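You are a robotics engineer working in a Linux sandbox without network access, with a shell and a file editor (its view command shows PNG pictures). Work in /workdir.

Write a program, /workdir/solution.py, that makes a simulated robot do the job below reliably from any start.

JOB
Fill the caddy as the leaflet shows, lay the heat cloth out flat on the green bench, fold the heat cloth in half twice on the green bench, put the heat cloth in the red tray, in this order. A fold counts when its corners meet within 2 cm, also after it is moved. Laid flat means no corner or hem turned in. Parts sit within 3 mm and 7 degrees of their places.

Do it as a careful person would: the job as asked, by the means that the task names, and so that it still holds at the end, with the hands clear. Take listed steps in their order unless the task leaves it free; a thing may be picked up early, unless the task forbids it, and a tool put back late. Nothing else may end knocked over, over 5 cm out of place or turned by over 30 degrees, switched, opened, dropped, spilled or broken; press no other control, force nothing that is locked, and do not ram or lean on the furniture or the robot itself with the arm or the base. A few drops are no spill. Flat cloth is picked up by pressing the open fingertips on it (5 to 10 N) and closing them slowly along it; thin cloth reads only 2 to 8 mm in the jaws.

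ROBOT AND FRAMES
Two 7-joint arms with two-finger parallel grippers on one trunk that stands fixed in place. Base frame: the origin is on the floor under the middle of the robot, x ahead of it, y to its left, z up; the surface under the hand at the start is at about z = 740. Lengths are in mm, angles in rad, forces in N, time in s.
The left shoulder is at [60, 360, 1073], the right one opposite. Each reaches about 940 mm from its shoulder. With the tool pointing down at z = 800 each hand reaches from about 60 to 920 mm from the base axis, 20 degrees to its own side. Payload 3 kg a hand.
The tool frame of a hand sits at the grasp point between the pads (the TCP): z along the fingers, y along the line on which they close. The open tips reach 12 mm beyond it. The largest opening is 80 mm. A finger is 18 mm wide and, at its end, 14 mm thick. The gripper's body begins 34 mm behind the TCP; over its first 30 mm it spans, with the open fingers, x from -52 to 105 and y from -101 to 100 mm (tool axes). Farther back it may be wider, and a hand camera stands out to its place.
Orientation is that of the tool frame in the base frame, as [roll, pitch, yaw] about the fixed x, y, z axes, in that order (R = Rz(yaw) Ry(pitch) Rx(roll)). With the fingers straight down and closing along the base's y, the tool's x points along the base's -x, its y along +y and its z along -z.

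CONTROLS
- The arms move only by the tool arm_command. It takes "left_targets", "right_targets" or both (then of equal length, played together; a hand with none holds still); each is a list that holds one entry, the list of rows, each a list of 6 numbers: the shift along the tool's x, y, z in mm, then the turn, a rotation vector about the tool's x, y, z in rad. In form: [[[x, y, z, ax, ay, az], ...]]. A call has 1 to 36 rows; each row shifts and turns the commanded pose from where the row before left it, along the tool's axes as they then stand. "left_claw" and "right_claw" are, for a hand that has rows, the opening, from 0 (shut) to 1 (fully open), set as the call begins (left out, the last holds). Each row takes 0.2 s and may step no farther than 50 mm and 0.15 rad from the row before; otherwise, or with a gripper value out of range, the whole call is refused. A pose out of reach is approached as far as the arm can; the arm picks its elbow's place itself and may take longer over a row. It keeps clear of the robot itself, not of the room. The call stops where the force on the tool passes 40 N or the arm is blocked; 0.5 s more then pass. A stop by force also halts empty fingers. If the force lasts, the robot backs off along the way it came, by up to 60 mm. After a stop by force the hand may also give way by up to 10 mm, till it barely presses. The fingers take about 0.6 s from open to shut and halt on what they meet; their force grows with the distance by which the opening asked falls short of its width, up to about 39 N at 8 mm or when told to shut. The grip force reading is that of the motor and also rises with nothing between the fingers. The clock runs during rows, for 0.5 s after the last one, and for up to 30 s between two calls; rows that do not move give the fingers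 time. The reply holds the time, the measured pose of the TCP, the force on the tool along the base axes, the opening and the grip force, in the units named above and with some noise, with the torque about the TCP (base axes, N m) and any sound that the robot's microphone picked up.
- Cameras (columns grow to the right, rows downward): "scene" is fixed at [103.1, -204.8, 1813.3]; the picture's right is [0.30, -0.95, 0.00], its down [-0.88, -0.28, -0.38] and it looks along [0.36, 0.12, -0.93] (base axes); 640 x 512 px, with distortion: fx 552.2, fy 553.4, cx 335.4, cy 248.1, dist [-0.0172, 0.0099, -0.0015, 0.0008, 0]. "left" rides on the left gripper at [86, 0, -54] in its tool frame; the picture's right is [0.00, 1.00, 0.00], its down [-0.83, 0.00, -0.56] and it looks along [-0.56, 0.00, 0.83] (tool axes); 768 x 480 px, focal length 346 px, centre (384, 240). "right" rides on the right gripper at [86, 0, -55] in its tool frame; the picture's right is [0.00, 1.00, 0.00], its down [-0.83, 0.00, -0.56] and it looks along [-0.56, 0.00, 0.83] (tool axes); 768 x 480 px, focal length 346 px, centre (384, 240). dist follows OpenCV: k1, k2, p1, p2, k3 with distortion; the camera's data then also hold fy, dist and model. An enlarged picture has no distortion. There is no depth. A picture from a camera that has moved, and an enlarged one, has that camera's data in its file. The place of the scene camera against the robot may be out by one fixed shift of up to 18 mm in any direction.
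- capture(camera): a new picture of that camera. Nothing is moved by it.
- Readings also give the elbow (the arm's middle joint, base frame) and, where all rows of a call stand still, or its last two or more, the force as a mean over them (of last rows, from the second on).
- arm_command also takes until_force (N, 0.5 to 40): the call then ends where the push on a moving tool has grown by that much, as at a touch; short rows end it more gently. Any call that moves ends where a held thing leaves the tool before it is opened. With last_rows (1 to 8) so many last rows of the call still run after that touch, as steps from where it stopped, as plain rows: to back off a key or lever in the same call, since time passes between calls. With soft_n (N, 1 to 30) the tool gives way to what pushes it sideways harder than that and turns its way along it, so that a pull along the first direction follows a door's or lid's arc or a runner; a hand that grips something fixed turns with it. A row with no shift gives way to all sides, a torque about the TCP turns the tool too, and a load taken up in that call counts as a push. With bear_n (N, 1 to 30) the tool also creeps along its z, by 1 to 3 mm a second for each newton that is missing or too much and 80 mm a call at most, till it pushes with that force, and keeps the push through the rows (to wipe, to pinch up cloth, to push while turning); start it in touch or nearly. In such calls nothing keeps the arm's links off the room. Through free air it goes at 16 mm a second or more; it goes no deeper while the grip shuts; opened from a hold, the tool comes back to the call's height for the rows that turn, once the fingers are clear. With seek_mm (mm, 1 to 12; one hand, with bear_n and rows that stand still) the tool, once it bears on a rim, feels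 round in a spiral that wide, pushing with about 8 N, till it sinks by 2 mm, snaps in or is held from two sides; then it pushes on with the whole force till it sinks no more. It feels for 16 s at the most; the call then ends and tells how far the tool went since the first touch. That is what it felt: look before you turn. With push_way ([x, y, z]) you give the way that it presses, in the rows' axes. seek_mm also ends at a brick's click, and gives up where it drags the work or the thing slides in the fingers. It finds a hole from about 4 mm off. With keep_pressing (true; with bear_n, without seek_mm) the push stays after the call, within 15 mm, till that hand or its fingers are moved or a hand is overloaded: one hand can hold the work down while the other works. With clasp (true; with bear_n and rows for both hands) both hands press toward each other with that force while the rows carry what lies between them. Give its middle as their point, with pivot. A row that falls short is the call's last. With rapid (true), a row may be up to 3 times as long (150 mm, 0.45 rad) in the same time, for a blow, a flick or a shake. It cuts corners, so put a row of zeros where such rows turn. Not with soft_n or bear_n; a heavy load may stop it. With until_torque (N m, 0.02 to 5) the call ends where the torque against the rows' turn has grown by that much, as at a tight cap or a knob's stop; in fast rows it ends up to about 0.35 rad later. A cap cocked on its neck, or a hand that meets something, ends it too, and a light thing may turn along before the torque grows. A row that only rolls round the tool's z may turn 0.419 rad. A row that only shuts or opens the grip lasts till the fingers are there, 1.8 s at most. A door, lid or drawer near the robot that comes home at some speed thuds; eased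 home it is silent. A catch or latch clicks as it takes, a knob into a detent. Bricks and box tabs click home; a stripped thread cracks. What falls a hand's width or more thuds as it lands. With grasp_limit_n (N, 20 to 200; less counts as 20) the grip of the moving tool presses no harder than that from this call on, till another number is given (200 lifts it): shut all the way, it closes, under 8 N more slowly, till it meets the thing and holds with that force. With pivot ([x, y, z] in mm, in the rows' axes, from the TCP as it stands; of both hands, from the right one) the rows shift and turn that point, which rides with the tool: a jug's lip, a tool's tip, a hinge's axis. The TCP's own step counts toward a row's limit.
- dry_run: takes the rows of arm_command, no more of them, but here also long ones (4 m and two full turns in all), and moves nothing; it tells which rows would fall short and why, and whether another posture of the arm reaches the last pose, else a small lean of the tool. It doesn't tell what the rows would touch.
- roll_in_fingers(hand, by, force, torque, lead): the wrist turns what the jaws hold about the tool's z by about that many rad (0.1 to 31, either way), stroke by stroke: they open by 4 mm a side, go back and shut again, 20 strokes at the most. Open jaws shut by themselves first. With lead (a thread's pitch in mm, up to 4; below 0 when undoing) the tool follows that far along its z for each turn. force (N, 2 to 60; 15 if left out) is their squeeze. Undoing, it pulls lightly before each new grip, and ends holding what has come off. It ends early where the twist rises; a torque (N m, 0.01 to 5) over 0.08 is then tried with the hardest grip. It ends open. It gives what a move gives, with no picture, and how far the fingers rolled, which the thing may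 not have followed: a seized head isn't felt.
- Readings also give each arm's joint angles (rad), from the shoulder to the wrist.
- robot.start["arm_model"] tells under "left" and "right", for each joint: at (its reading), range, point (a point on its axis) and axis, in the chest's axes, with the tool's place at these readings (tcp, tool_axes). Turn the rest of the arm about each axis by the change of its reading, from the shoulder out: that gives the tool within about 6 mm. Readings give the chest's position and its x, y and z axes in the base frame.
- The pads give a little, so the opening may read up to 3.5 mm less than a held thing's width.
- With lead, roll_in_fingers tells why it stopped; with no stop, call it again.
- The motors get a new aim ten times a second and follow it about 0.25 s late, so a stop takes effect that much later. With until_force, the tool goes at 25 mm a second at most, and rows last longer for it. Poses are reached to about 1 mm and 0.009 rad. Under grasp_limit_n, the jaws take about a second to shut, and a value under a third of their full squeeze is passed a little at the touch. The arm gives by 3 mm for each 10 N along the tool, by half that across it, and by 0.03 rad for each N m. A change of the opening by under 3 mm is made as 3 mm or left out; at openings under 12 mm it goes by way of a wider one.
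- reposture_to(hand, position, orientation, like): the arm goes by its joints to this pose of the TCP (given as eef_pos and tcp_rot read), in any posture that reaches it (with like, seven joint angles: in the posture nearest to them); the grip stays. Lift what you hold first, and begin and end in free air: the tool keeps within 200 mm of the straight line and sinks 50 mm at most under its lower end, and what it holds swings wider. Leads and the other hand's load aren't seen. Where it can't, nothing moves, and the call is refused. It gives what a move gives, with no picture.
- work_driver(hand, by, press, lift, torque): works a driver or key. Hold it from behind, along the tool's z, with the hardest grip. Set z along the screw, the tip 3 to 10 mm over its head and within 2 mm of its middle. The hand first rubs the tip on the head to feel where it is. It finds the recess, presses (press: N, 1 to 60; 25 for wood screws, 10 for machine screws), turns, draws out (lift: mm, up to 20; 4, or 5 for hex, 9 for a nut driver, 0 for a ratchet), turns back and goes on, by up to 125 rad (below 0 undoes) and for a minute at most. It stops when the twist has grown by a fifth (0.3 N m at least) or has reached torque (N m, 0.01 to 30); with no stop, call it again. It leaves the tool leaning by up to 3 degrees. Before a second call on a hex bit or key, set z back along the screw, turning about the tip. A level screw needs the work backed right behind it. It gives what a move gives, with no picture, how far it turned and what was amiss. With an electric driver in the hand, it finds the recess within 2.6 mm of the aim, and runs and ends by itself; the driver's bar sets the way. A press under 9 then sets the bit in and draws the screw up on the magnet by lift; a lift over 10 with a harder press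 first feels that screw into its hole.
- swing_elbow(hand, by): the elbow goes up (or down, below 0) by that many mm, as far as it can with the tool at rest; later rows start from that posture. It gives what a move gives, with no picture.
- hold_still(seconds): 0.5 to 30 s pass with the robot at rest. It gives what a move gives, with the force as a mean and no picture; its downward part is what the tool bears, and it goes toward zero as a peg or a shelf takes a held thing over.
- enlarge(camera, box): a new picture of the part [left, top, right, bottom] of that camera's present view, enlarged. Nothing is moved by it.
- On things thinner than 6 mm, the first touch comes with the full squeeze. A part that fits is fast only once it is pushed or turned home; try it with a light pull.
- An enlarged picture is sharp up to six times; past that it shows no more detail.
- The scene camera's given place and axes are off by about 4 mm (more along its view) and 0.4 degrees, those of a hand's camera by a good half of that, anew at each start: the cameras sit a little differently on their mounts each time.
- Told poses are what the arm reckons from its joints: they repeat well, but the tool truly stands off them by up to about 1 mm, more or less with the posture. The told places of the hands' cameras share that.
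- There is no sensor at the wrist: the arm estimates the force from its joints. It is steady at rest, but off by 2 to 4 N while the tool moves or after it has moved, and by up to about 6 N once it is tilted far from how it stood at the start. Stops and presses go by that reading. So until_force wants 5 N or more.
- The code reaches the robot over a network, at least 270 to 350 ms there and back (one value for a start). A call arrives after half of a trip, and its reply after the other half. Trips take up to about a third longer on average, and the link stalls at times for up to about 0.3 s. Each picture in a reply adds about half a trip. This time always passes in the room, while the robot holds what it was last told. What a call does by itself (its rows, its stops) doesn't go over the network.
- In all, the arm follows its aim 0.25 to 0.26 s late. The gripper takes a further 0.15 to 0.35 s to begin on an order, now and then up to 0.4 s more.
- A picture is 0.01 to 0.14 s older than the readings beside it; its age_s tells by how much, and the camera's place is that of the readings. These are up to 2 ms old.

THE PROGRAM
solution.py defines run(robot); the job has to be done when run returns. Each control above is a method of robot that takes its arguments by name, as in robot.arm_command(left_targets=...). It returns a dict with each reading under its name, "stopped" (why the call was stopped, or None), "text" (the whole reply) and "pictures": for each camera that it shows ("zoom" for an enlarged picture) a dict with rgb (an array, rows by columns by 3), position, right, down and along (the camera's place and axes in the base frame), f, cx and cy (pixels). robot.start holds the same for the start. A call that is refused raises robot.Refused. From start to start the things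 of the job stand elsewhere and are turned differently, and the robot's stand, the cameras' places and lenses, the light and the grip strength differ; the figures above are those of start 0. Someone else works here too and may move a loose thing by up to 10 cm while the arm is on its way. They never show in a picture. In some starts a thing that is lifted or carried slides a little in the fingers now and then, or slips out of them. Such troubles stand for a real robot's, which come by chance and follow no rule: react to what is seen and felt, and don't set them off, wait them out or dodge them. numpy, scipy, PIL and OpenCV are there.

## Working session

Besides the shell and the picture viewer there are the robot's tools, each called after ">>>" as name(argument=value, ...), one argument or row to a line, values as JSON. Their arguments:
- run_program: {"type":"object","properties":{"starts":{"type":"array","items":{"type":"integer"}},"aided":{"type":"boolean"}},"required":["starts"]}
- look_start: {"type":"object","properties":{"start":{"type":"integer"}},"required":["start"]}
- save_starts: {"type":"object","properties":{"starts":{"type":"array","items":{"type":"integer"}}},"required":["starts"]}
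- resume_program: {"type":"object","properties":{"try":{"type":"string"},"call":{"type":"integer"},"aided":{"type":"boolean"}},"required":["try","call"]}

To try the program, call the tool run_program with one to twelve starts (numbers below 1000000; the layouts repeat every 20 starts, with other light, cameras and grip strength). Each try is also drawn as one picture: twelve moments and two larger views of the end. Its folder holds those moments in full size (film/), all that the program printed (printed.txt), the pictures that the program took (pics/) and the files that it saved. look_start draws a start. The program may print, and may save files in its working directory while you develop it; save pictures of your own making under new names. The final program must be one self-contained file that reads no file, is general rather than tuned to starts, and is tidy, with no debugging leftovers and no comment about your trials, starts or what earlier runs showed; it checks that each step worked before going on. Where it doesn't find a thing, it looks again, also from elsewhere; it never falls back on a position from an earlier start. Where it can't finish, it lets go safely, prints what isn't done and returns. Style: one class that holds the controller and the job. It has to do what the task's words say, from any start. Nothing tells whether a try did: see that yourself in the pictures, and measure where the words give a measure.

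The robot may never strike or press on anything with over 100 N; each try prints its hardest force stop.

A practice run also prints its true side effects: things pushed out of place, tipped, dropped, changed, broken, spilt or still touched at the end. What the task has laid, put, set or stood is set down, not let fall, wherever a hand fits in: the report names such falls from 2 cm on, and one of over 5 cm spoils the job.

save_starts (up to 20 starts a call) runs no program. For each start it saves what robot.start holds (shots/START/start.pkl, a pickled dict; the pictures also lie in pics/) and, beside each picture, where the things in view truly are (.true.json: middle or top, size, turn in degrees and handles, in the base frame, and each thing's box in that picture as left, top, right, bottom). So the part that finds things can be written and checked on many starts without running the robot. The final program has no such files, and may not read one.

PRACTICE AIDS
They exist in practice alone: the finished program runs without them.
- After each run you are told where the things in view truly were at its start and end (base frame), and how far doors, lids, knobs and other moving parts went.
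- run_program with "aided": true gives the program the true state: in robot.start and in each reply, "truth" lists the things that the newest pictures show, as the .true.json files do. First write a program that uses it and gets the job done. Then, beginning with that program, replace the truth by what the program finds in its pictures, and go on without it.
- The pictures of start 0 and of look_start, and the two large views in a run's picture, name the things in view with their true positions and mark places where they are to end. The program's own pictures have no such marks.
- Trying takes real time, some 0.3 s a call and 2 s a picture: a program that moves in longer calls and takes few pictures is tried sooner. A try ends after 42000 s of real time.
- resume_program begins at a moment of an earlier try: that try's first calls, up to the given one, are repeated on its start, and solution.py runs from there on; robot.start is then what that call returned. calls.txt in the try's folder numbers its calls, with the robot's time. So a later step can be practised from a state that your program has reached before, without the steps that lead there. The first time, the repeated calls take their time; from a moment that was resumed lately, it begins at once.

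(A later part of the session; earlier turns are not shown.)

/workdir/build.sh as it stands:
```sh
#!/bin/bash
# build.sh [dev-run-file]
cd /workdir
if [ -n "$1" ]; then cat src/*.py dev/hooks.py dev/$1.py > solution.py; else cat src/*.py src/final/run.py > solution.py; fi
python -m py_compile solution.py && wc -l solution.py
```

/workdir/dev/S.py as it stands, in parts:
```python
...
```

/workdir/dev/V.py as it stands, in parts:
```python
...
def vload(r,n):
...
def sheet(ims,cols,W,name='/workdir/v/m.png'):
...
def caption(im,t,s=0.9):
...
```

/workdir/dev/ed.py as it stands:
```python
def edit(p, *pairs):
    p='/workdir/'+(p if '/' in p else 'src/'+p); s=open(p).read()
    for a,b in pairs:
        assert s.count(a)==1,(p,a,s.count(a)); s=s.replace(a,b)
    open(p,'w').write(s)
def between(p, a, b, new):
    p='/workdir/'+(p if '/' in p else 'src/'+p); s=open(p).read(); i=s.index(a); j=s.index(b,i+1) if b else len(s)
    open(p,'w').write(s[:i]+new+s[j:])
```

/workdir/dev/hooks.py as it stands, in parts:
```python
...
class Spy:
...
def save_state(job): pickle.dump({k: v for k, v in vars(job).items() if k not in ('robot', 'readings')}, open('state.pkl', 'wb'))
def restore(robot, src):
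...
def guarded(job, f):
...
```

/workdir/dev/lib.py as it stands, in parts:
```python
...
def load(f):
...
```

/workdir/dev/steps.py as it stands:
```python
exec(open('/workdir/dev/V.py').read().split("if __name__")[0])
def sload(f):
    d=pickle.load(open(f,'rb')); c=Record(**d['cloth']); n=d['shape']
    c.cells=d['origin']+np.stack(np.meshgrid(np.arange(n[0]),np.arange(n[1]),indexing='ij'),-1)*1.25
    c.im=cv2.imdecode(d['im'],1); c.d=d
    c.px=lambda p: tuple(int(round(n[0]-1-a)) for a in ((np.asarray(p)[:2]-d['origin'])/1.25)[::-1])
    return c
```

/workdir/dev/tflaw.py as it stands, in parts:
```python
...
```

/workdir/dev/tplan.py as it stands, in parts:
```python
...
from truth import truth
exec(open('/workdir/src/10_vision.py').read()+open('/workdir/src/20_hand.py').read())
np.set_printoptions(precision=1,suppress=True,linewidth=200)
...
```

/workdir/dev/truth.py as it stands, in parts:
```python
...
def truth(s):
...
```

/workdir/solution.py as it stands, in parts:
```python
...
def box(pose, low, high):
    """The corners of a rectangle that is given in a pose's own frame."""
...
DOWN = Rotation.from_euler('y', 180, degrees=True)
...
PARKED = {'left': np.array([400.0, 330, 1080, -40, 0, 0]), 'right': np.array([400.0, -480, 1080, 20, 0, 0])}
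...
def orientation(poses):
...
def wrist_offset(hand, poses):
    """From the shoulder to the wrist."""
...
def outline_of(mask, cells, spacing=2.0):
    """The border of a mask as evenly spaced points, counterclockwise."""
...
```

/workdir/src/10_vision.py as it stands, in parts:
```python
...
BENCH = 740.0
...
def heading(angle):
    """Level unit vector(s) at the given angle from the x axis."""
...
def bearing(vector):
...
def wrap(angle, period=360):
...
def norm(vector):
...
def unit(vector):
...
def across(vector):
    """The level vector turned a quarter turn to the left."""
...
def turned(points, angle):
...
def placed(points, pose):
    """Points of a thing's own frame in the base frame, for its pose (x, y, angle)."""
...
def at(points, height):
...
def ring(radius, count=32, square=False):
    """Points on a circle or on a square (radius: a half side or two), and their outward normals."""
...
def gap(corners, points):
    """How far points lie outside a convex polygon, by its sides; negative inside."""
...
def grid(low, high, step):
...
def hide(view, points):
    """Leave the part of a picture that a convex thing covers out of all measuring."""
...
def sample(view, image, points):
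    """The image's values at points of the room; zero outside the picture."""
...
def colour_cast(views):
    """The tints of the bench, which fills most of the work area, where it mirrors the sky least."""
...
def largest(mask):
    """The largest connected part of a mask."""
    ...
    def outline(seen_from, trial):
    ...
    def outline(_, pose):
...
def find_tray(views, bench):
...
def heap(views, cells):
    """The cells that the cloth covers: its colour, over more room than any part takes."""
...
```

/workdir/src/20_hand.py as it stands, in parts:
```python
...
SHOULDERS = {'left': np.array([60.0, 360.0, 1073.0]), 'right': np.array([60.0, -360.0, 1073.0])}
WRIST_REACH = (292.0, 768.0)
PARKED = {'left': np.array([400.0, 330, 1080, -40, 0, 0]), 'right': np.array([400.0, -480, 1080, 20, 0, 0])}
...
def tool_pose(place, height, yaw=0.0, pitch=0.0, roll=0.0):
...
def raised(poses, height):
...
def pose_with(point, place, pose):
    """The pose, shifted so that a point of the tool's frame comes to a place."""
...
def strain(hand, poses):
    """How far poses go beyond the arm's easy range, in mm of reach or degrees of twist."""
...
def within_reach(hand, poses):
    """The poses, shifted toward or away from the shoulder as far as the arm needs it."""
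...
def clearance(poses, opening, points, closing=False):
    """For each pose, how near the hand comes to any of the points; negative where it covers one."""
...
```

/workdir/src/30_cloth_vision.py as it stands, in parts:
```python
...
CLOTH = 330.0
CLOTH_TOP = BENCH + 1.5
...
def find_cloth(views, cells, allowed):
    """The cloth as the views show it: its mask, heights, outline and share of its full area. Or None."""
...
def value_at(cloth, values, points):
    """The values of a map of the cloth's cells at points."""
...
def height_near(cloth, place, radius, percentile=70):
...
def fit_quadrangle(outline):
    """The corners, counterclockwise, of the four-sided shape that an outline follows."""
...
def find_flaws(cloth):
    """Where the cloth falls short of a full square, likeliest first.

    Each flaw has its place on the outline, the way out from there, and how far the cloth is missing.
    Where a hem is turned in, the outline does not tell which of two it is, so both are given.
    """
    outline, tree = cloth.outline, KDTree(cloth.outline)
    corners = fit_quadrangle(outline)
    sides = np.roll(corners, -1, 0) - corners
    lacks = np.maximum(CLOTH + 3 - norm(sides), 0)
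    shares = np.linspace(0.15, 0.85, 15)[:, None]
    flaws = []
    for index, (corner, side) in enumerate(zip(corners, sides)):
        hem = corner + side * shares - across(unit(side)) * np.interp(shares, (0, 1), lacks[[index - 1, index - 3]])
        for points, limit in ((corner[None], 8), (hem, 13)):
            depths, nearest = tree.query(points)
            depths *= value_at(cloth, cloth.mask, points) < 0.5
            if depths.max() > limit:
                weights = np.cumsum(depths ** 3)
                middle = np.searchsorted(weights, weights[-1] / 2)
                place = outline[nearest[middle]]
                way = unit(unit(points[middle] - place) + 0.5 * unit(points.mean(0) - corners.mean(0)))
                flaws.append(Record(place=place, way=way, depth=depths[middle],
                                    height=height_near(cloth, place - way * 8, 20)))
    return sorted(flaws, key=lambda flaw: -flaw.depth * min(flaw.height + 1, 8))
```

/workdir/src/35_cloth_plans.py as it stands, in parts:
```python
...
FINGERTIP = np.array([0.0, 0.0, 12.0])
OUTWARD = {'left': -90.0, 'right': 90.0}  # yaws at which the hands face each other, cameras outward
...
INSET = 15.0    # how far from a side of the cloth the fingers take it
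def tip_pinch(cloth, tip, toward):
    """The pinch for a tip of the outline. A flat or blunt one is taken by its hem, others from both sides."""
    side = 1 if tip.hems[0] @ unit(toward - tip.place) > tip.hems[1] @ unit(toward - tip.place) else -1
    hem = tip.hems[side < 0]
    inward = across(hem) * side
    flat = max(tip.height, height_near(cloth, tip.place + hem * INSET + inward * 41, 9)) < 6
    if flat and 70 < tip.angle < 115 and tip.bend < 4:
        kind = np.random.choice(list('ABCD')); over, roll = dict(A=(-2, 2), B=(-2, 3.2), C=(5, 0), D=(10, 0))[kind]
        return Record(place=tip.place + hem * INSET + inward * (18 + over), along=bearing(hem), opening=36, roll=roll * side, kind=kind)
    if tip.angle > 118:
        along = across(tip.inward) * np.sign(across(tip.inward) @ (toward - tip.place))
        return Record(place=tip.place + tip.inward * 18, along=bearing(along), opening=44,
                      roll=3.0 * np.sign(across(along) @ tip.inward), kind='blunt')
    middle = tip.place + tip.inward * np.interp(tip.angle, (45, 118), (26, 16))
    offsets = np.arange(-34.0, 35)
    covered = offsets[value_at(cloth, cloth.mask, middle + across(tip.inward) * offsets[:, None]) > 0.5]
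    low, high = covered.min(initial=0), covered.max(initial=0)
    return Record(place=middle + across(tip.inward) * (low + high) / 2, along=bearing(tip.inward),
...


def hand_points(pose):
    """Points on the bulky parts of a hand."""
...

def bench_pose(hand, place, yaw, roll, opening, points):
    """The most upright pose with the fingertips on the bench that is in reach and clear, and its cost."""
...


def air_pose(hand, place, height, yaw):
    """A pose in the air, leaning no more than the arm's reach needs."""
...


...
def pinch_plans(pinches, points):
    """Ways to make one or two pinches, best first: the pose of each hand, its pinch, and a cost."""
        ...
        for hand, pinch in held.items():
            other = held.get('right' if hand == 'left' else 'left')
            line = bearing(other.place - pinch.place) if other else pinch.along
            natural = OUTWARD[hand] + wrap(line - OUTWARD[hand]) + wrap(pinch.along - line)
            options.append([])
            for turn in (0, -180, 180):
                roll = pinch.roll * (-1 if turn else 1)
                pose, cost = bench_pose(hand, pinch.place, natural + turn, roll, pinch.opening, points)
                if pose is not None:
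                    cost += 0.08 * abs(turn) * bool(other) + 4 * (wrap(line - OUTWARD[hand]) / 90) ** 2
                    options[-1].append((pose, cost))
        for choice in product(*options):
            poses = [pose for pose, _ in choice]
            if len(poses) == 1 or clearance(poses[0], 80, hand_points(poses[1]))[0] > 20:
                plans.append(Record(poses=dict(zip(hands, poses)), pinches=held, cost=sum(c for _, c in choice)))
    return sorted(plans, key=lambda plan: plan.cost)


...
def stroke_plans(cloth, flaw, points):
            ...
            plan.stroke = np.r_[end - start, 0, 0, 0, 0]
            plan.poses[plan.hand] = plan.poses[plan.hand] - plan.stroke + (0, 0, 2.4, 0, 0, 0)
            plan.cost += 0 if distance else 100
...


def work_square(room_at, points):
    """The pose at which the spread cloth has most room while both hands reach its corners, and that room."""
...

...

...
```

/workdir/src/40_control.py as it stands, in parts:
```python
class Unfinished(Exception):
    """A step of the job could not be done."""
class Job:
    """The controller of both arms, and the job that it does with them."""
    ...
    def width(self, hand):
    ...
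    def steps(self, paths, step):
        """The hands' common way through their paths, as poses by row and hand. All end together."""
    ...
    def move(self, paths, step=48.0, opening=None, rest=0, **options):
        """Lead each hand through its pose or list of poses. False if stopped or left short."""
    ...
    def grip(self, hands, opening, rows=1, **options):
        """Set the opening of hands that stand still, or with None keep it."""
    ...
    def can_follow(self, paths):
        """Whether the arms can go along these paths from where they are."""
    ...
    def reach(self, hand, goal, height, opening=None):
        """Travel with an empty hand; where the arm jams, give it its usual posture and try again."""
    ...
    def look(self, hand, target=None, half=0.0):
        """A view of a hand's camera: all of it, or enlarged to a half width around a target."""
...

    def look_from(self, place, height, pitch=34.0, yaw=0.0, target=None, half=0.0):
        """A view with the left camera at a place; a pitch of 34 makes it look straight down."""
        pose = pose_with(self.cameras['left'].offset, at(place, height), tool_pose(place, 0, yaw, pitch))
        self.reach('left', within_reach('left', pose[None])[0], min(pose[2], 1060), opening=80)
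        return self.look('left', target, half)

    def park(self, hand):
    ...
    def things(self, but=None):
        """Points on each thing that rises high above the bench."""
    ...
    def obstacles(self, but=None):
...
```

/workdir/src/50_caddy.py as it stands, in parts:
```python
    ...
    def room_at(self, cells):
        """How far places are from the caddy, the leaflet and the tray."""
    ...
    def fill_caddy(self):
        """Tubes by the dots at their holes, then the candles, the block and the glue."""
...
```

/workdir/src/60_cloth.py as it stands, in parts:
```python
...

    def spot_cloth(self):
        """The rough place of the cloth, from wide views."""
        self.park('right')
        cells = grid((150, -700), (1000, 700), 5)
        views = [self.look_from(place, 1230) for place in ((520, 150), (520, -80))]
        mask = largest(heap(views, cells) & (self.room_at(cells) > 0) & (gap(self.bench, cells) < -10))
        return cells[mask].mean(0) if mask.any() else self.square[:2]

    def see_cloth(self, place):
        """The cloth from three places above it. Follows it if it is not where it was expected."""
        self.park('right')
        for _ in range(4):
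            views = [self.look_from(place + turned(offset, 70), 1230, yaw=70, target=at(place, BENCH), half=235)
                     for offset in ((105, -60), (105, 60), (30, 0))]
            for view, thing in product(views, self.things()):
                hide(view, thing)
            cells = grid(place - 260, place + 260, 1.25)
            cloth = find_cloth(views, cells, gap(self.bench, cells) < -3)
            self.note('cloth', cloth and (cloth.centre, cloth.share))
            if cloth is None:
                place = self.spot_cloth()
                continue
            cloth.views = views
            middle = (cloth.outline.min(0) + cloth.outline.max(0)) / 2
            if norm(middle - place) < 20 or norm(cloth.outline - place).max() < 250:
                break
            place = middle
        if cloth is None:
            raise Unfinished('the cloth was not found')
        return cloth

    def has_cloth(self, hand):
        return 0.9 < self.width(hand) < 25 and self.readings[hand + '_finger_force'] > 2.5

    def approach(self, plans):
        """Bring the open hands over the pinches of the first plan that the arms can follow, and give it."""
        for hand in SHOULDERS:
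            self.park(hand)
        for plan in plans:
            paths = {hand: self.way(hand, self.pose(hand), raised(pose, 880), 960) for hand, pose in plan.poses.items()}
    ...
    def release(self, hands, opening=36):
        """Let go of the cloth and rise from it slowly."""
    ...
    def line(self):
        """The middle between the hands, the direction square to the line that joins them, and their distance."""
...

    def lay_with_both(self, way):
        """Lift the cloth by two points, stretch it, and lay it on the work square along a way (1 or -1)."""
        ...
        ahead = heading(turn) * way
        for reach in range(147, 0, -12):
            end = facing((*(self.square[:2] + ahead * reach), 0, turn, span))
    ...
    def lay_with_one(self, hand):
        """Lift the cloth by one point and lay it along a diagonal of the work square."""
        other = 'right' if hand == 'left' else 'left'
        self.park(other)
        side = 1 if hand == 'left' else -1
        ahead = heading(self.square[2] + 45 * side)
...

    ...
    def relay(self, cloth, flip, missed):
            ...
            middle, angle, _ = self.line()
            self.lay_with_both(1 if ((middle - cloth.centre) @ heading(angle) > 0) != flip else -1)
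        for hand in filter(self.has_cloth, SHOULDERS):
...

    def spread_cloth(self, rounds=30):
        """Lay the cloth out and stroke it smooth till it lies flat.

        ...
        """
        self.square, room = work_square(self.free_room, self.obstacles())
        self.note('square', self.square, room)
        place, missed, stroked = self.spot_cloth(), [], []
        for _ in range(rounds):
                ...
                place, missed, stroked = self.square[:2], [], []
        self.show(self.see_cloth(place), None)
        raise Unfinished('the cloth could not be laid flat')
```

```bash
cd /workdir; cut -c1-260 runs/042_start0/log.txt; C=4 python dev/S.py '042_*' 400
```

```text
[330] square [ 480. -120.   20.] 37.38
[349] cloth (([465.11, -99.97]), (1.006585743801653))
[349] flaws [(([553.,  81.]), 34, 9.0)]
[361] STEP 1 [[251.0, 7.0, 741.0], [366.0, -304.0, 741.0], [672.0, -207.0, 741.0], [540.0, 53.0, 741.0]] {'left': (([ 527.,   27.,  754., -115.,    0.,    0.]), 0), 'right': (([ 432., -172.,  752.,   65.,    0.,    0.]), 0)}
[366] pinned [('left', (753.7), ([0.1, 0.1, 2.4])), ('right', (753.8), ([2.3, 0.8, 4.7]))]
[371] stroked [('left', (752.4), ([0.1, 0.4, 0.9])), ('right', (753.7), ([-0.2,  2.4, 11.7]))]
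[391] cloth (([ 464.13, -106.8 ]), (0.9164227502295684))
[391] flaws [(([287., -71.]), 25, 7.0), (([423.,  42.]), 22, 14.0), (([ 584., -233.]), 17, 8.0), (([589.,  -1.]), 26, 4.0), (([544.,  67.]), 16, 6.0), (([ 672., -198.]), 8, 6.0)]
[404] STEP 2 [[266.0, 15.0, 741.0], [365.0, -298.0, 741.0], [672.0, -198.0, 741.0], [520.0, 38.0, 741.0]] {'right': (([335., -54., 754.,  19.,   0.,   0.]), 0), 'left': (([ 496.,    0.,  752., -161.,    0.,    0.]), 0)}
[410] pinned [('right', (753.9), ([1.6, 0.4, 4. ])), ('left', (753.9), ([0.2, 2.5, 7.9]))]
[413] stroked [('right', (754.0), ([ 3.2, -0.7,  3. ])), ('left', (753.9), ([-0.8,  0.3,  6.9]))]
[436] cloth (([ 449.94, -108.03]), (0.9710169880624426))
[436] flaws [(([544.,  68.]), 24, 6.0), (([439.,  55.]), 17, 7.0), (([ 586., -228.]), 16, 4.0), (([246.,  -3.]), 10, 3.0)]
[448] STEP 3 [[243.0, 2.0, 741.0], [354.0, -308.0, 741.0], [661.0, -197.0, 741.0], [519.0, 39.0, 741.0]] {'left': (([450.,  12., 756., -76.,   8.,   0.]), 0), 'right': (([ 502., -199.,  752.,  104.,    0.,    0.]), 0)}
[453] pinned [('left', (754.9), ([-0.8,  0.6,  2.5])), ('right', (753.9), ([-0.3, -0.7,  6.5]))]
[457] stroked [('left', (755.2), ([ 1. , -2.4,  3.1])), ('right', (753.9), ([0.1, 0.4, 6.4]))]
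[476] cloth (([448.15, -96.44]), (0.9949781910009182))
[476] flaws [(([527.,  93.]), 33, 7.0), (([ 355., -304.]), 9, 5.0)]
[489] STEP 4 [[239.0, 5.0, 741.0], [352.0, -303.0, 741.0], [656.0, -187.0, 741.0], [514.0, 59.0, 741.0]] {'right': (([ 360., -270.,  754.,   81.,    0.,    0.]), 0), 'left': (([ 385., -102.,  752.,  -99.,    0.,    0.]), 0)}
[494] pinned [('right', (754.2), ([0.1, 0. , 4.2])), ('left', (754.1), ([-2.4,  2. ,  6.5]))]
[497] stroked [('right', (753.9), ([1.8, 2.7, 3.8])), ('left', (754.1), ([-1.7,  0.8,  6.8]))]
[517] cloth (([ 446.31, -101.17]), (0.9685921717171717))
[517] flaws [(([523.,  86.]), 37, 7.0), (([ 307., -173.]), 16, 5.0), (([606., -73.]), 14, 3.0)]
[524] can_follow no
[533] STEP 5 [[234.0, -11.0, 741.0], [341.0, -312.0, 741.0], [649.0, -197.0, 741.0], [512.0, 52.0, 741.0]] {'right': (([ 348., -160.,  756.,   18.,    8.,    0.]), 0), 'left': (([ 556.,  -93.,  752., -162.,    0.,    0.]), 0)}
[539] pinned [('right', (754.9), ([0.6, 1.6, 2.9])), ('left', (753.9), ([-0.4,  0.3,  8.6]))]
[542] stroked [('right', (755.2), ([2.7, 0.6, 2.5])), ('left', (753.9), ([-1.2, -0.2,  8.8]))]
[565] cloth (([ 436.31, -106.69]), (0.9957242883379247))
[565] flaws [(([524.,  75.]), 33, 6.0)]
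[577] STEP 6 [[224.0, -8.0, 741.0], [339.0, -318.0, 741.0], [648.0, -199.0, 741.0], [506.0, 44.0, 741.0]] {'right': (([ 360., -290.,  752.,  110.,    0.,    0.]), 36), 'left': (([252., -15., 752., -70.,   0.,   0.]), 36)}
[577] kinds {'right': np.str_('C'), 'left': np.str_('C')}
[583] touched [('right', (754.3), ([0.1, 0.1, 2.1])), ('left', (754.4), ([-0.7,  0. ,  3.1]))]
[584] pressed [('right', (754.0), ([-0.9,  1.9, 14.4]), ([-0.07, -0.1 ,  0.18])), ('left', (754.2), ([-0.4,  0.5,  4.6]), ([-0.17, -0.1 ,  0.11]))]
[590] pinch [('right', (754.2), 2.6, 4.8), ('left', (754.0), 2.2, 36.5)]
[596] hanging (([ 481.7 , -120.65]), (20.0259058138963), (274.4966484312696)) [(2.2, ([-1.2,  0.6, -0.1])), (2.6, ([ 0.9,  0.1, -0.8]))]
[599] taut 315.39 [(2.2, ([-0.6, -1.7,  0.4])), (2.4, ([0.1, 3.1, 0.4]))]
[599] lay 1 147 380
[608] laid [2.2, 2.6]
[629] cloth (([ 492.15, -110.74]), (0.9092343893480257))
[629] flaws [(([624., -30.]), 35, 8.3), (([ 347., -139.]), 38, 4.0)]
[642] STEP 7 [[540.0, 82.0, 746.0], [655.0, -223.0, 745.0], [403.0, -313.0, 743.0], [314.0, 0.0, 771.0]] {'left': (([562., -49., 756.,  17., -16.,   0.]), 0), 'right': (([ 362., -108.,  752.,   17.,    0.,    0.]), 0)}
[647] pinned [('left', (755.8), ([ 1.3, -0.3,  4.4])), ('right', (753.9), ([-1.5,  0.7,  8.8]))]
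[652] stroked [('left', (756.2), ([-2.8, -1.9,  3.7])), ('right', (753.9), ([2.1, 1.8, 7. ]))]
[669] cloth (([513.54, -94.16]), (1.0156536960514233))
[669] STEP 8 [[614.0, 113.0, 744.0], [725.0, -186.0, 741.0], [415.0, -304.0, 743.0], [314.0, -2.0, 772.0]] None
[669] UNFINISHED the cloth could not be laid flat
[669] end
```

View /workdir/v/m.png

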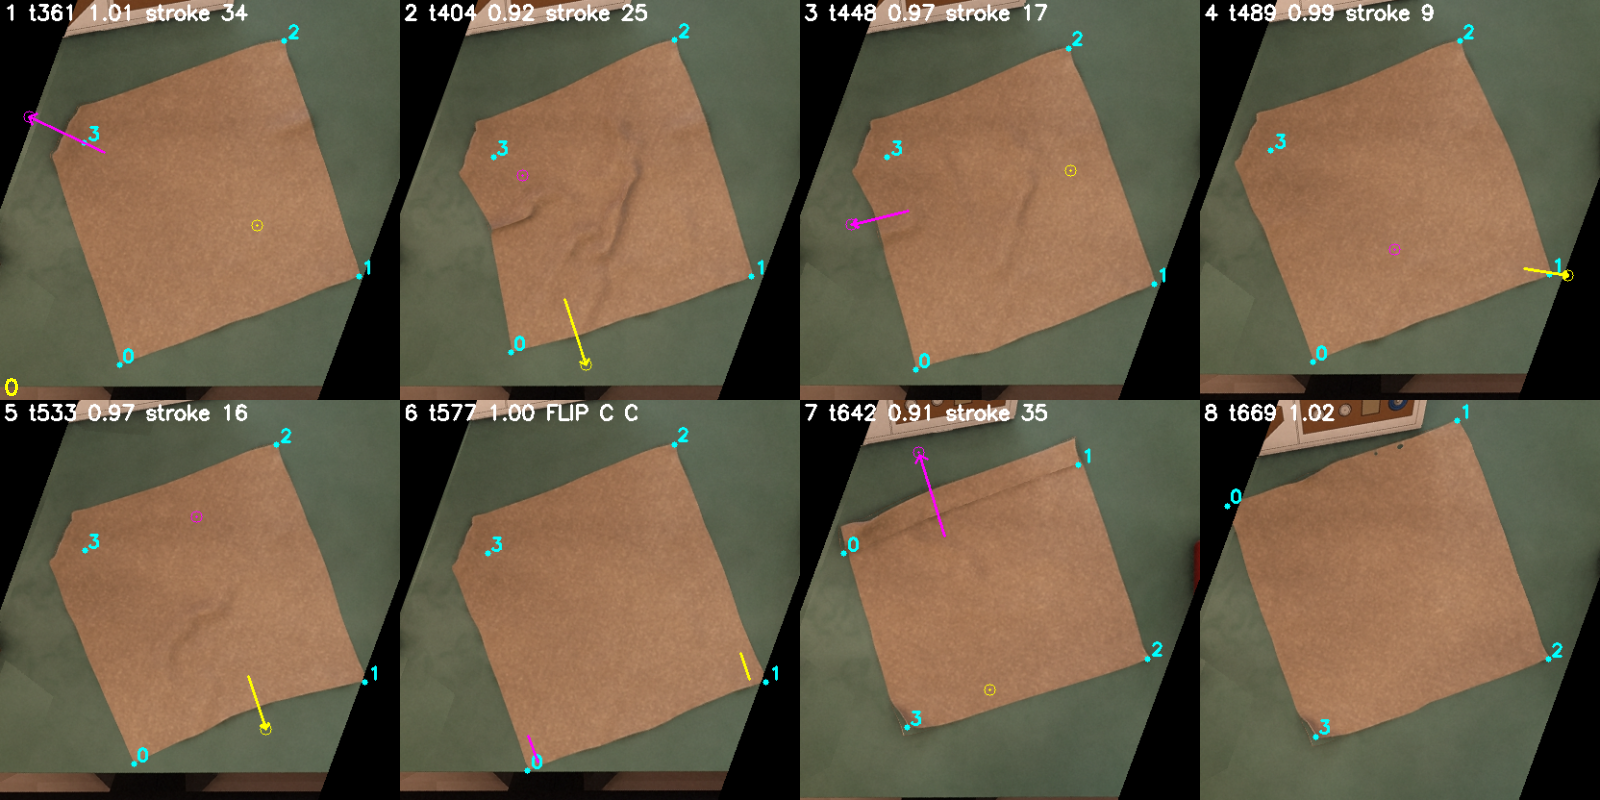

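```bash
cd /workdir; cat > /tmp/t.py <<'EOF'
exec(open('/workdir/dev/steps.py').read())
ims=[]
for r,n,k in (('042_start0',8,3),('041_start0',1,3),('040_start0',2,3)):
    c=sload(f'/workdir/runs/{r}/steps/{n:02d}.pkl'); p=np.array(c.d['truth']['own_corners'][k]); print(p)
    cells=grid(p[:2]-60,p[:2]+60,0.5)
    for i in range(3):
        v=vload(r,c.d['view']-2+i); im=sample(v,v.rgb,at(cells,CLOTH_TOP))[::-1,::-1]; ims.append(caption(im*1.5,str(v.position.round()),0.5))
    h=value_at(c,c.heights*c.mask,cells)[::-1,::-1]; ims.append(cv2.applyColorMap(np.uint8(np.clip(h*7,0,255)),cv2.COLORMAP_JET)[...,::-1])
sheet(ims,4,300)
EOF
python /tmp/t.py
```

```text
[314.  -2. 772.]
[320.  43. 754.]
[310.  -4. 771.]
```

View /workdir/v/m.png

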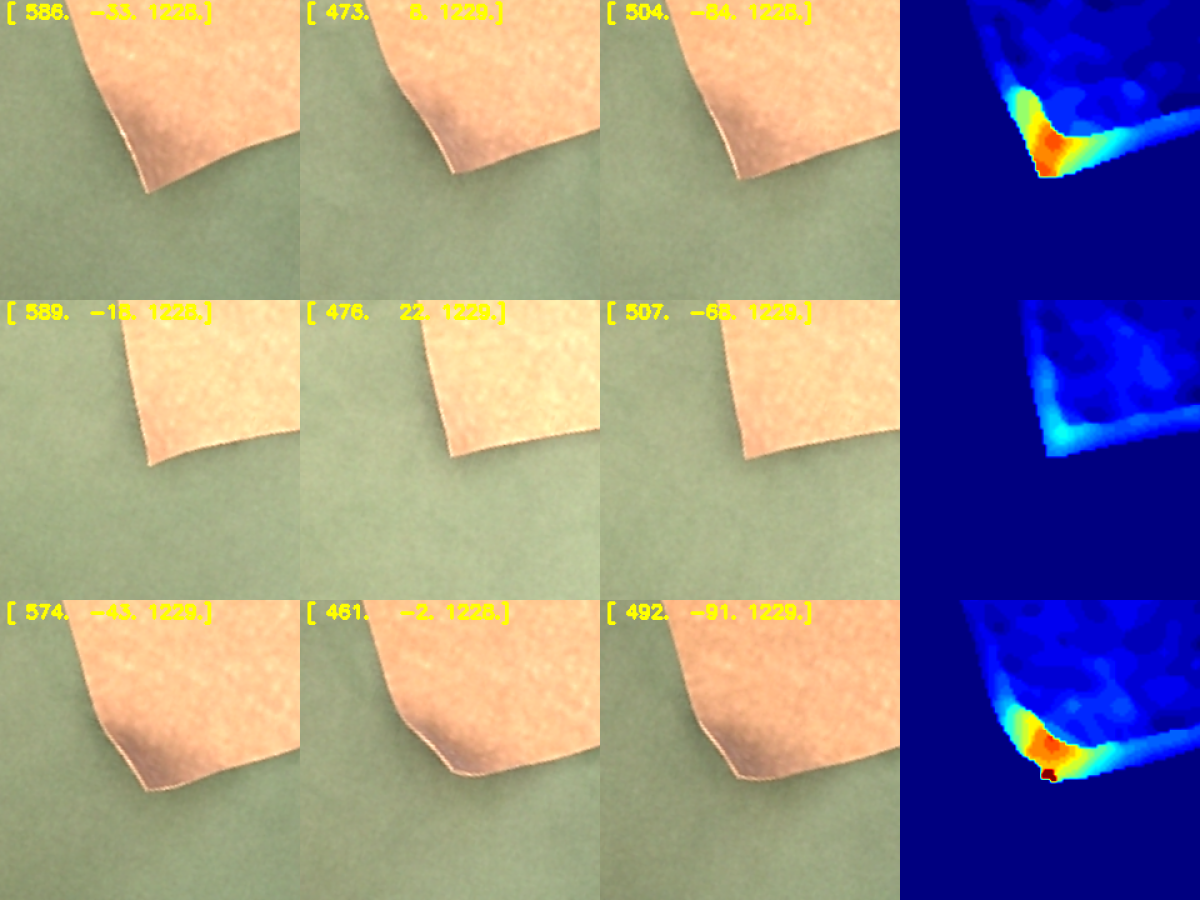

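```bash
cd /workdir && cat > /tmp/e.py <<'EOF'
exec(open('/workdir/dev/ed.py').read())
edit('30_cloth_vision.py',
("""            depths *= value_at(cloth, cloth.mask, points) < 0.5
""","""            raised_by = [height_near(cloth, place, 14) - 9 for place in outline[nearest]]
            depths = np.maximum(depths * (value_at(cloth, cloth.mask, points) < 0.5), raised_by)
"""),
("way = unit(unit(points[middle] - place) + 0.5 * unit(points.mean(0) - corners.mean(0)))","way = unit(points[middle] - place + 10 * unit(points.mean(0) - corners.mean(0)))"),
("""    return sorted(flaws, key=lambda flaw: -flaw.depth * min(flaw.height + 1, 8))
""","""    flaws = [flaw for flaw in flaws if flaw.height > 4.5 or not any(
        flaw.way @ other.way < -0.95 and other.height >= flaw.height + 2 for other in flaws)]
    return sorted(flaws, key=lambda flaw: -flaw.depth * min(flaw.height + 1, 8))
"""),
("""Where a hem is turned in, the outline does not tell which of two it is, so both are given.""","""Of two opposite hems, the one that is turned in is the thicker."""),
("Where the cloth falls short of a full square, likeliest first.","Where the cloth falls short of a full square or stands up, likeliest first."))
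between('35_cloth_plans.py',"def bench_pose(","def air_pose(",'''def bench_poses(hand, place, yaw, roll, opening, points):
    """The poses with the fingertips on the bench that are in reach and clear, best first, with their costs."""
    poses = np.array([
        pose_with(FINGERTIP, at(place, BENCH + np.abs(np.sin(np.radians([pitch, roll]))) @ (9, opening / 2 + 12)),
                  tool_pose(place, 0, yaw, pitch, roll)) for pitch in (0, -8, 8, -16, 16, -24, 24, 32)])
    poses = poses[np.maximum(strain(hand, poses), strain(hand, raised(poses, 900))) < 0]
    rooms = clearance(poses, opening, points[norm(points[:, :2] - place) < 300], closing=True) if len(poses) else []
    return sorted(((pose, 0.25 * abs(pose[4]) + 0.7 * max(15 - room, 0))
                   for pose, room in zip(poses, rooms) if room > 5), key=lambda each: each[1])


def bench_pose(*arguments):
    """The best of these poses, or None, with its cost."""
    return next(iter(bench_poses(*arguments)), (None, np.inf))


''')
between('35_cloth_plans.py',"            options.append([])","    return sorted(plans, key=lambda plan: plan.cost)",'''            options.append([
                [(pose, cost + 0.08 * abs(turn) * bool(other) + 4 * (wrap(line - OUTWARD[hand]) / 90) ** 2)
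                 for pose, cost in bench_poses(hand, pinch.place, natural + turn, pinch.roll * (-1 if turn else 1),
                                               pinch.opening, points)] for turn in (0, -180, 180)])
        for leans in product(*options):
            for choice in sorted(product(*leans), key=lambda choice: sum(cost for _, cost in choice)):
                poses, costs = zip(*choice)
                if len(poses) == 1 or clearance(poses[0], 80, hand_points(poses[1]))[0] > 20:
                    plans.append(Record(poses=dict(zip(hands, poses)), pinches=held, cost=sum(costs)))
                    break
''')
edit('35_cloth_plans.py',("list('ABCD')","list('AC')"),("(0, 0, 2.4, 0, 0, 0)","(0, 0, 4.4, 0, 0, 0)"),
("def work_square(",'''def fold_plans(cloth, layers, points):
    """Ways to pinch both ends of the line along which the cloth is to be folded, best first.

    The half that ends below takes the longer way round the bend at the fingers, so it gets more length.
    """
    corners = fit_quadrangle(cloth.outline)
    middles = (corners + np.roll(corners, -1, 0)) / 2
    inset, opening, lead = {1: (INSET, 40, 2.0), 2: (20, 56, 8.0)}[layers]
    plans = []
    for ends in (middles[::2], middles[1::2]):
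        if layers == 1 or norm(ends[1] - ends[0]) < 0.75 * CLOTH:
            plans += pinch_plans([Record(place=end + unit(other - end) * inset, along=bearing(other - end),
                                         opening=opening, roll=0.0, kind=f'F{layers}')
                                  for end, other in (ends, ends[::-1])], points)
    for plan in plans:
        ahead = unit(across(plan.poses['right'] - plan.poses['left']))
        plan.poses = {hand: pose - np.r_[ahead * lead, 0, 0, 0, 0] for hand, pose in plan.poses.items()}
    return sorted(plans, key=lambda plan: plan.cost)


def resting_places(room_at, width, wish):
    """Poses at which a cloth of half length and that width can be laid, those near a wished one first."""
    centres = grid((310, -330), (800, 200), 20).reshape(-1, 2)
    area = np.vstack([ring(1.0, 40, square=True)[0], (0, 0)]) * (CLOTH / 4 + 20, width / 2) - (20, 0)
    found = []
    for angle in wish[2] + np.arange(-60, 31, 15):
        room = room_at(centres[:, None] + turned(area, angle)).min(1)
        costs = (0.1 * norm(centres - wish[:2]) + 0.3 * abs(angle - wish[2])
                 + np.interp(room, (-200, 15, 35, 70), (700, 40, 8, 0)))
        found += [(cost, np.append(centre, angle)) for cost, centre in zip(costs, centres)]
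    return [pose for _, pose in sorted(found, key=lambda each: each[0])[:150]]


def work_square('''))
edit('40_control.py',
('''    def look_from(self, place, height, pitch=34.0, yaw=0.0, target=None, half=0.0):
        """A view with the left camera at a place; a pitch of 34 makes it look straight down."""
        pose = pose_with(self.cameras['left'].offset, at(place, height), tool_pose(place, 0, yaw, pitch))
        self.reach('left', within_reach('left', pose[None])[0], min(pose[2], 1060), opening=80)
        return self.look('left', target, half)
''','''    def look_from(self, place, height, pitch=34.0, yaw=0.0, target=None, half=0.0, hand='left'):
        """A view with a hand's camera at a place; a pitch of 34 makes it look straight down."""
        self.park(OTHER[hand])
        pose = pose_with(self.cameras[hand].offset, at(place, height), tool_pose(place, 0, yaw, pitch))
        self.reach(hand, within_reach(hand, pose[None])[0], min(pose[2], 1060), opening=80)
        return self.look(hand, target, half)
'''))
edit('20_hand.py',("WRIST_REACH = (","OTHER = {'left': 'right', 'right': 'left'}\nWRIST_REACH = ("))
edit('35_cloth_plans.py',("held.get('right' if hand == 'left' else 'left')","held.get(OTHER[hand])"))
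edit('50_caddy.py',("        self.park('right')\n",""))
between('60_cloth.py',"    def spot_cloth(","    def has_cloth(",'''    def spot_cloth(self):
        """The rough place of the cloth, from wide views."""
        cells = grid((150, -700), (1000, 700), 5)
        views = [self.look_from(place, 1230) for place in ((520, 150), (520, -80))]
        for view, thing in product(views, self.things()):
            hide(view, thing)
        mask = largest(heap(views, cells) & (gap(self.bench, cells) < -10))
        return cells[mask].mean(0) if mask.any() else self.tray[:2]

    def see_tray(self):
        """Measure the tray's place again, with the right camera."""
        views = [self.look_from(self.tray[:2] + shift, 1230, hand='right') for shift in ((30, 250), (30, 0))]
        self.cameras['right'].cast = views[0].cast = views[1].cast = colour_cast(views)
        self.tray = find_tray(views, self.bench)

    def see_cloth(self, place):
        """The cloth from three places above it. Follows it if it is not where it was expected."""
        for _ in range(4):
            hand, yaw = ('left', 70) if norm(place - self.tray[:2]) > 170 else ('right', -70)
            views = [self.look_from(place + turned(offset, yaw), 1230, 34, yaw, at(place, BENCH), 235, hand)
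                     for offset in ((105, -60), (105, 60), (30, 0))]
            for view, thing in product(views, self.things()):
                hide(view, thing)
            cells = grid(place - 260, place + 260, 1.25)
            cloth = find_cloth(views, cells, gap(self.bench, cells) < -3)
            self.note('cloth', cloth and (cloth.centre, cloth.share))
            if cloth is None:
                place = self.spot_cloth()
                continue
            cloth.views = views
            middle = (cloth.outline.min(0) + cloth.outline.max(0)) / 2
            if norm(middle - place) < 20 or norm(cloth.outline - place).max() < 250:
                break
            place = middle
        if cloth is None:
            raise Unfinished('the cloth was not found')
        return cloth

''')
edit('60_cloth.py',
("def lay_with_both(self, way):","def lay_with_both(self, way, flip):"),
("range(147, 0, -12)","range(125 if flip else 147, 0, -12)"),
("!= flip else -1)","!= flip else -1, flip)"),
("""        other = 'right' if hand == 'left' else 'left'
        self.park(other)
""","        self.park(OTHER[hand])\n"),
("""        self.square, room = work_square(self.free_room, self.obstacles())
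        self.note('square', self.square, room)
""",""),
("        self.show(self.see_cloth(place), None)\n        raise","        raise"))
open('/workdir/src/70_fold.py','w').write('''
    # ------------------------------------------------------------ folding the cloth

    def pinch_layers(self, plan, layers):
        """Pinch through all layers. Where fewer come, open the fingers under pressure and try again."""
        waiting = dict(plan.poses)
        self.note('kinds', {hand: pinch.kind for hand, pinch in plan.pinches.items()})
        for press in (7, 10, 14):
            held = self.pinch(waiting, dict.fromkeys(waiting, 4 * layers), press)
            waiting = {hand: pose for hand, pose in waiting.items()
                       if hand not in held or self.width(hand) < 1.55 * layers}
            if not waiting:
                return True
            for hand in waiting:
                self.grip([hand], plan.pinches[hand].opening, rows=3, bear_n=5)
        self.release(list(plan.poses))
        return False

    def carried(self, stations):
        """The paths of both hands, moved as one, through stations (x, y, rise, direction)."""
        middle, angle, _ = self.line()
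        paths = {}
        for hand in SHOULDERS:
            pose = self.pose(hand)
            paths[hand] = np.array([
                np.r_[placed(pose[:2] - middle, (x, y, turn - angle)), pose[2:] + (rise, turn - angle, 0, 0)]
                for x, y, rise, turn in stations])
        return paths

    def fold(self, cloth, layers):
        """Fold the cloth in half: lift it by its middle line and lay the hanging halves down together.

        Gives the pose at which it was laid, which points at the crease; None if that failed.
        """
        plan = self.approach(fold_plans(cloth, layers, self.obstacles()))
        self.show(cloth, plan, f'FOLD {layers}')
        if plan is None or not self.pinch_layers(plan, layers):
            return None
        middle, angle, _ = self.line()
        wish = (470, -20, 30) if layers == 1 else (470, -80, angle)
        for place in resting_places(self.free_room, CLOTH / layers, np.array(wish)):
            stations = [(*middle, 196, angle)] + [(*placed((65 - run, 0), place), rise, place[2])
                                                  for run, rise in ((220, 196), (220, 171), (20, 8), (0, 4))]
            paths = self.carried(stations)
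            if all(strain(hand, path).max() < 0 and clearance(path[2:], 40, self.obstacles()).min() > 8
                   for hand, path in paths.items()) and self.can_follow(paths):
                break
        else:
            self.release(list(SHOULDERS))
            return None
        self.note('fold to', place)
        for part, step, rest in ((slice(0, 1), 22, 0), (slice(1, 3), 30, 4), (slice(3, 5), 35, 0)):
            self.move({hand: path[part] for hand, path in paths.items()}, step=step, rest=rest)
            self.note('folding', [self.width(h) for h in SHOULDERS], self.truth())
            if not all(map(self.has_cloth, SHOULDERS)):
                for hand in filter(self.has_cloth, SHOULDERS):
                    self.lay_with_one(hand)
                return None
        self.release(list(SHOULDERS), 30)
        return place

    def is_folded(self, cloth, layers):
        corners = fit_quadrangle(cloth.outline)
        sides = norm(np.roll(corners, -1, 0) - corners)
        self.note('FOLDED', layers, sides, self.truth())
        return np.sort(sides)[1] < 200 and (np.sort(sides)[2] > 300 if layers == 2 else sides.max() < 200)

    def stow(self, cloth, crease):
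        """Take the folded cloth by the middle of its last crease and draw it into the tray."""
        corners = fit_quadrangle(cloth.outline)
        middles = (corners + np.roll(corners, -1, 0)) / 2
        index = (middles @ heading(crease)).argmax()
        along = unit(corners[index - 3] - corners[index])
        pinch = Record(place=middles[index] + across(along) * 18, along=bearing(along), opening=40, roll=0.0, kind='spine')
        plan = self.approach([plan for plan in pinch_plans([pinch], self.obstacles()) if 'right' in plan.poses])
        self.show(cloth, plan, 'STOW')
        if plan is None or not self.pinch_layers(plan, 3):
            return False
        start, crease = self.pose('right'), bearing(-across(along))
        toward = bearing(self.tray[:2] - start[:2])
        angle = toward + wrap(self.tray[2] - toward, 90)
        path = [raised(start, 800), start + np.r_[heading(crease) * 30, 100, 0, 0, 0]] + [
            tool_pose(placed((72 - run, 0), (*self.tray[:2], angle)), height, start[3] + wrap(angle - crease))
            for run, height in ((130, 865), (15, 772), (0, 766))]
        for part in (path[:2], path[2:3], path[3:]):
            self.move({'right': part}, step=22)
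            self.note('stowing', self.width('right'), self.truth())
            if not self.has_cloth('right'):
                return False
        self.release(['right'], 30)
        return True

    def tidy_cloth(self):
        """Spread the cloth, fold it twice and put it in the tray. After a mishap, spread it anew."""
        self.see_tray()
        self.square, room = work_square(self.free_room, self.obstacles())
        self.note('square', self.square, room, self.tray)
        for _ in range(1):
            cloth = self.spread_cloth(12)
            save_state(self)
            for layers in (1, 2):
                place = self.fold(cloth, layers)
                cloth = place is not None and self.see_cloth(place[:2])
                if not (cloth and self.is_folded(cloth, 2 * layers)):
                    if cloth: self.show(cloth, None, 'BAD')
                    break
            else:
                if self.stow(cloth, place[2]):
                    cloth = self.see_cloth(self.tray[:2])
                    self.show(cloth, None, 'TRAY')
                    if self.is_folded(cloth, 4):
                        return
        raise Unfinished('the cloth is not folded and in the tray')
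''')
open('/workdir/dev/hooks.py','a').write('''def _truth(self):
    t = [t for t in (self.robot.hold_still(seconds=0.5).get('truth') or []) if 'own_corners' in t] if self.robot.start.get('truth') else []
    if not t: return None
    c = np.array(t[0]['own_corners']); d = sorted(round(float(norm(a - b))) for a, b in combinations(c, 2))
    return c.astype(int).tolist(), d, t[0]['lies_open']
Job.truth = _truth
''')
EOF
python /tmp/e.py; cat > dev/run_resume.py <<'EOF'
def run(robot): guarded(restore(robot, '035'), lambda job: job.tidy_cloth())
EOF
cat > dev/run_all.py <<'EOF'
def body(job):
    job.fill_caddy(); save_state(job); job.note('CADDY DONE')
    job.tidy_cloth(); job.note('ALL DONE')
def run(robot): guarded(Job(Spy(robot)), body)
EOF
./build.sh run_resume; grep -c . runs/042_start0/calls.txt; tail -3 runs/042_start0/calls.txt | cut -c1-200; grep -n "truth" dev/lib.py dev/truth.py | head; python dev/tflaw.py '042*'
```

```text
1893 solution.py
305
303 667.0 s enlarge
304 669.2 s arm_command
305 669.5 s enlarge
dev/lib.py:54:        s.truth=q.get('truth'); return q['pictures'][c if box is None else 'zoom']
dev/lib.py:56:        for t in s.truth or []:
dev/truth.py:2:def truth(s):
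8 0.22795605659484863
```

```bash
cd /workdir && cat > /tmp/e.py <<'EOF'
exec(open('/workdir/dev/ed.py').read())
edit('dev/hooks.py',("self.robot.hold_still(seconds=0.5).get('truth')","self.robot.capture(camera='scene').get('truth')"))
EOF
python /tmp/e.py; cat > dev/smoke.py <<'EOF'
import os,subprocess; subprocess.run(['/workdir/build.sh','run_all']); os.makedirs('/tmp/smoke',exist_ok=True); os.chdir('/tmp/smoke'); open('log.txt','w')
exec(open('/workdir/dev/steps.py').read()); exec(open('/workdir/solution.py').read())
class Fake:
    Refused=KeyError; start={}
    def __init__(s): s.p={h:PARKED[h].copy() for h in PARKED}; s.w={h:80 for h in PARKED}; s.t=0
    def read(s):
        r=dict(t=s.t,stopped=None,text='')
        for h,p in s.p.items():
            r.update({h+'_eef_pos':p[:3].copy(),h+'_tcp_rot':orientation(p).as_euler('xyz'),h+'_gripper_width':s.w[h],h+'_finger_force':20,h+'_wrist_force':[0,0,0],h+'_wrist_torque':[0,0,0],
                      h+'_joint angles':[0]*6+[np.radians(p[3]-bearing(wrist_offset(h,p)))*(1 if h=='left' else -1)]})
        return r
    def arm_command(s,**k):
        for h in s.p:
            rows=k.get(h+'_targets',[[]])[0]; assert len(rows)<=36
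            for r in rows:
                r=np.array(r); assert norm(r[:3])<=50 and norm(r[3:])<=0.15,r
                R=orientation(s.p[h]); e=(R*Rotation.from_rotvec(r[3:])*DOWN.inv()).as_euler('ZYX',degrees=True); e[0]=s.p[h][3]+wrap(e[0]-s.p[h][3]); s.p[h]=np.r_[s.p[h][:3]+R.apply(r[:3]),e]
            if h+'_claw' in k: s.w[h]=max(k[h+'_claw']*80,6)
            s.t+=0.2*len(rows)
        return s.read()
    def dry_run(s,**k): return dict(text='every row is in reach')
def fake_job(run):
    job=Job.__new__(Job); job.robot=Fake(); job.readings=job.robot.read(); vars(job).update(pickle.load(open(f'/workdir/runs/{run}/state.pkl','rb'))); return job
def rect(pose,a,b):
    cells=grid(np.array(pose[:2])-260,np.array(pose[:2])+260,1.25); mask=gap(box(pose,(-a/2,-b/2),(a/2,b/2)),cells)<0
    return Record(cells=cells,mask=mask,heights=np.float32(mask*1.5),outline=outline_of(mask,cells),centre=np.array(pose[:2]),share=a*b/330**2)
Job.show=lambda s,c,p,t='': s.note(t,p and {h:q.round() for h,q in p.poses.items()})
if __name__=='__main__':
  for run in sys.argv[1:]:
    job=fake_job(run); job.square,room=work_square(job.free_room,job.obstacles()); t=time.time()
    p=job.fold(rect(job.square,330,330),1); p2=job.fold(rect(p,165,330),2); ok=job.stow(rect(p2,165,165),p2[2]); print(run,job.square,room.round(),p,p2,ok,job.pose('right').round(),job.tray.round(),round(time.time()-t,1))
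EOF
python dev/smoke.py 035_start0 $(cd runs; ls 036*/state.pkl 033*/state.pkl | cut -d/ -f1); grep -E "FOLD|STOW" /tmp/smoke/log.txt | cut -c1-170 | head -24
```

```text
1896 solution.py
035_start0 [ 480. -120.   20.] 37.0 [490. -70.  30.] [470. -90. -60.] True [ 437. -558.  900.   -2.    0.    0.] [ 440. -486.   -2.] 0.3
033_start0 [ 470. -100.   15.] 47.0 [490. -70.  30.] [470. -90. -60.] True [ 440. -540.  900.   -0.    0.   -0.] [ 440. -468.    0.] 0.3
033_start10 [510. -10.   0.] 94.0 [450. -30.  45.] [470. -90. -45.] True [ 440. -456.  900.    0.    0.   -0.] [ 440. -384.    0.] 0.5
033_start14 [520. -70.   0.] 25.0 [570.  10.  30.] [510. -70. -60.] True [ 536. -447.  900.    0.    0.    0.] [ 536. -375.    0.] 0.3
033_start15 [460.   0.  15.] 19.0 [550.  10.  15.] [470. -50. -75.] True [ 440. -408.  900.    0.    0.   -0.] [ 440. -336.    0.] 0.3
033_start16 [510. -60.   0.] 22.0 [550. -10.  30.] [510. -70. -60.] True [ 539. -438.  900.    0.    0.    0.] [ 539. -366.    0.] 0.3
[7] FOLD 1 {'right': ([ 529., -261.,  752.,  110.,    0.,    0.]), 'left': ([427.,  20., 752., -70.,   0.,   0.])}
[45] FOLD 2 {'right': ([432., -94., 752.,  30.,   0.,   0.]), 'left': ([ 541.,  -31.,  753., -150.,   -8.,    0.])}
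[79] STOW {'right': ([ 502., -145.,  752.,   30.,    0.,    0.])}
[6] FOLD 1 {'right': ([ 507., -245.,  752.,  105.,    0.,    0.]), 'left': ([429.,  44., 752., -75.,   0.,   0.])}
[45] FOLD 2 {'right': ([432., -94., 752.,  30.,   0.,   0.]), 'left': ([ 541.,  -31.,  753., -150.,   -8.,    0.])}
[79] STOW {'right': ([ 502., -145.,  752.,   30.,    0.,    0.])}
[10] FOLD 1 {'left': ([361., -12., 752.,   0.,   0.,   0.]), 'right': ([659., -12., 752., 180.,   0.,   0.])}
[51] FOLD 2 {'right': ([400., -68., 752.,  45.,   0.,   0.]), 'left': ([ 490.,   21.,  753., -135.,   -8.,    0.])}
[84] STOW {'right': ([ 515., -135.,  752.,   45.,    0.,    0.])}
[6] FOLD 1 {'right': ([ 518., -219.,  752.,   90.,    0.,    0.]), 'left': ([518.,  79., 752., -90.,   0.,   0.])}
[44] FOLD 2 {'right': ([511., -15., 753.,  30.,  -8.,   0.]), 'left': ([ 620.,   48.,  752., -150.,    0.,    0.])}
[78] STOW {'right': ([ 542., -125.,  752.,   30.,    0.,    0.])}
[9] FOLD 1 {'right': ([315., -37., 752.,  15.,   0.,   0.]), 'left': ([ 604.,   41.,  752., -165.,    0.,    0.])}
[50] FOLD 2 {'right': ([488.,   2., 752.,  15.,   0.,   0.]), 'left': ([ 609.,   34.,  753., -165.,   -8.,    0.])}
[85] STOW {'right': ([ 487., -112.,  752.,   15.,    0.,    0.])}
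[6] FOLD 1 {'right': ([ 508., -209.,  752.,   90.,    0.,    0.]), 'left': ([508.,  89., 752., -90.,   0.,   0.])}
[44] FOLD 2 {'right': ([492., -34., 752.,  30.,   0.,   0.]), 'left': ([ 601.,   29.,  753., -150.,   -8.,    0.])}
[78] STOW {'right': ([ 542., -125.,  752.,   30.,    0.,    0.])}
[10] FOLD 1 {'left': ([ 371., -102.,  752.,    0.,    0.,    0.]), 'right': ([ 669., -102.,  752.,  180.,    0.,    0.])}Traceback (most recent call last):
  File "/workdir/dev/smoke.py", line 31, in <module>
    p=job.fold(rect(job.square,330,330),1); p2=job.fold(rect(p,165,330),2); ok=job.stow(rect(p2,165,165),p2[2]); print(run,job.square,room.round(),p,p2,ok,job.pose('right').round(),job.tray.round(),round(time.time()-t,1))
                                                        ~~~~^^^^^^^^^^^
  File "/workdir/dev/smoke.py", line 25, in rect
    cells=grid(np.array(pose[:2])-260,np.array(pose[:2])+260,1.25); mask=gap(box(pose,(-a/2,-b/2),(a/2,b/2)),cells)<0
                        ~~~~^^^^
TypeError: 'NoneType' object is not subscriptable
```

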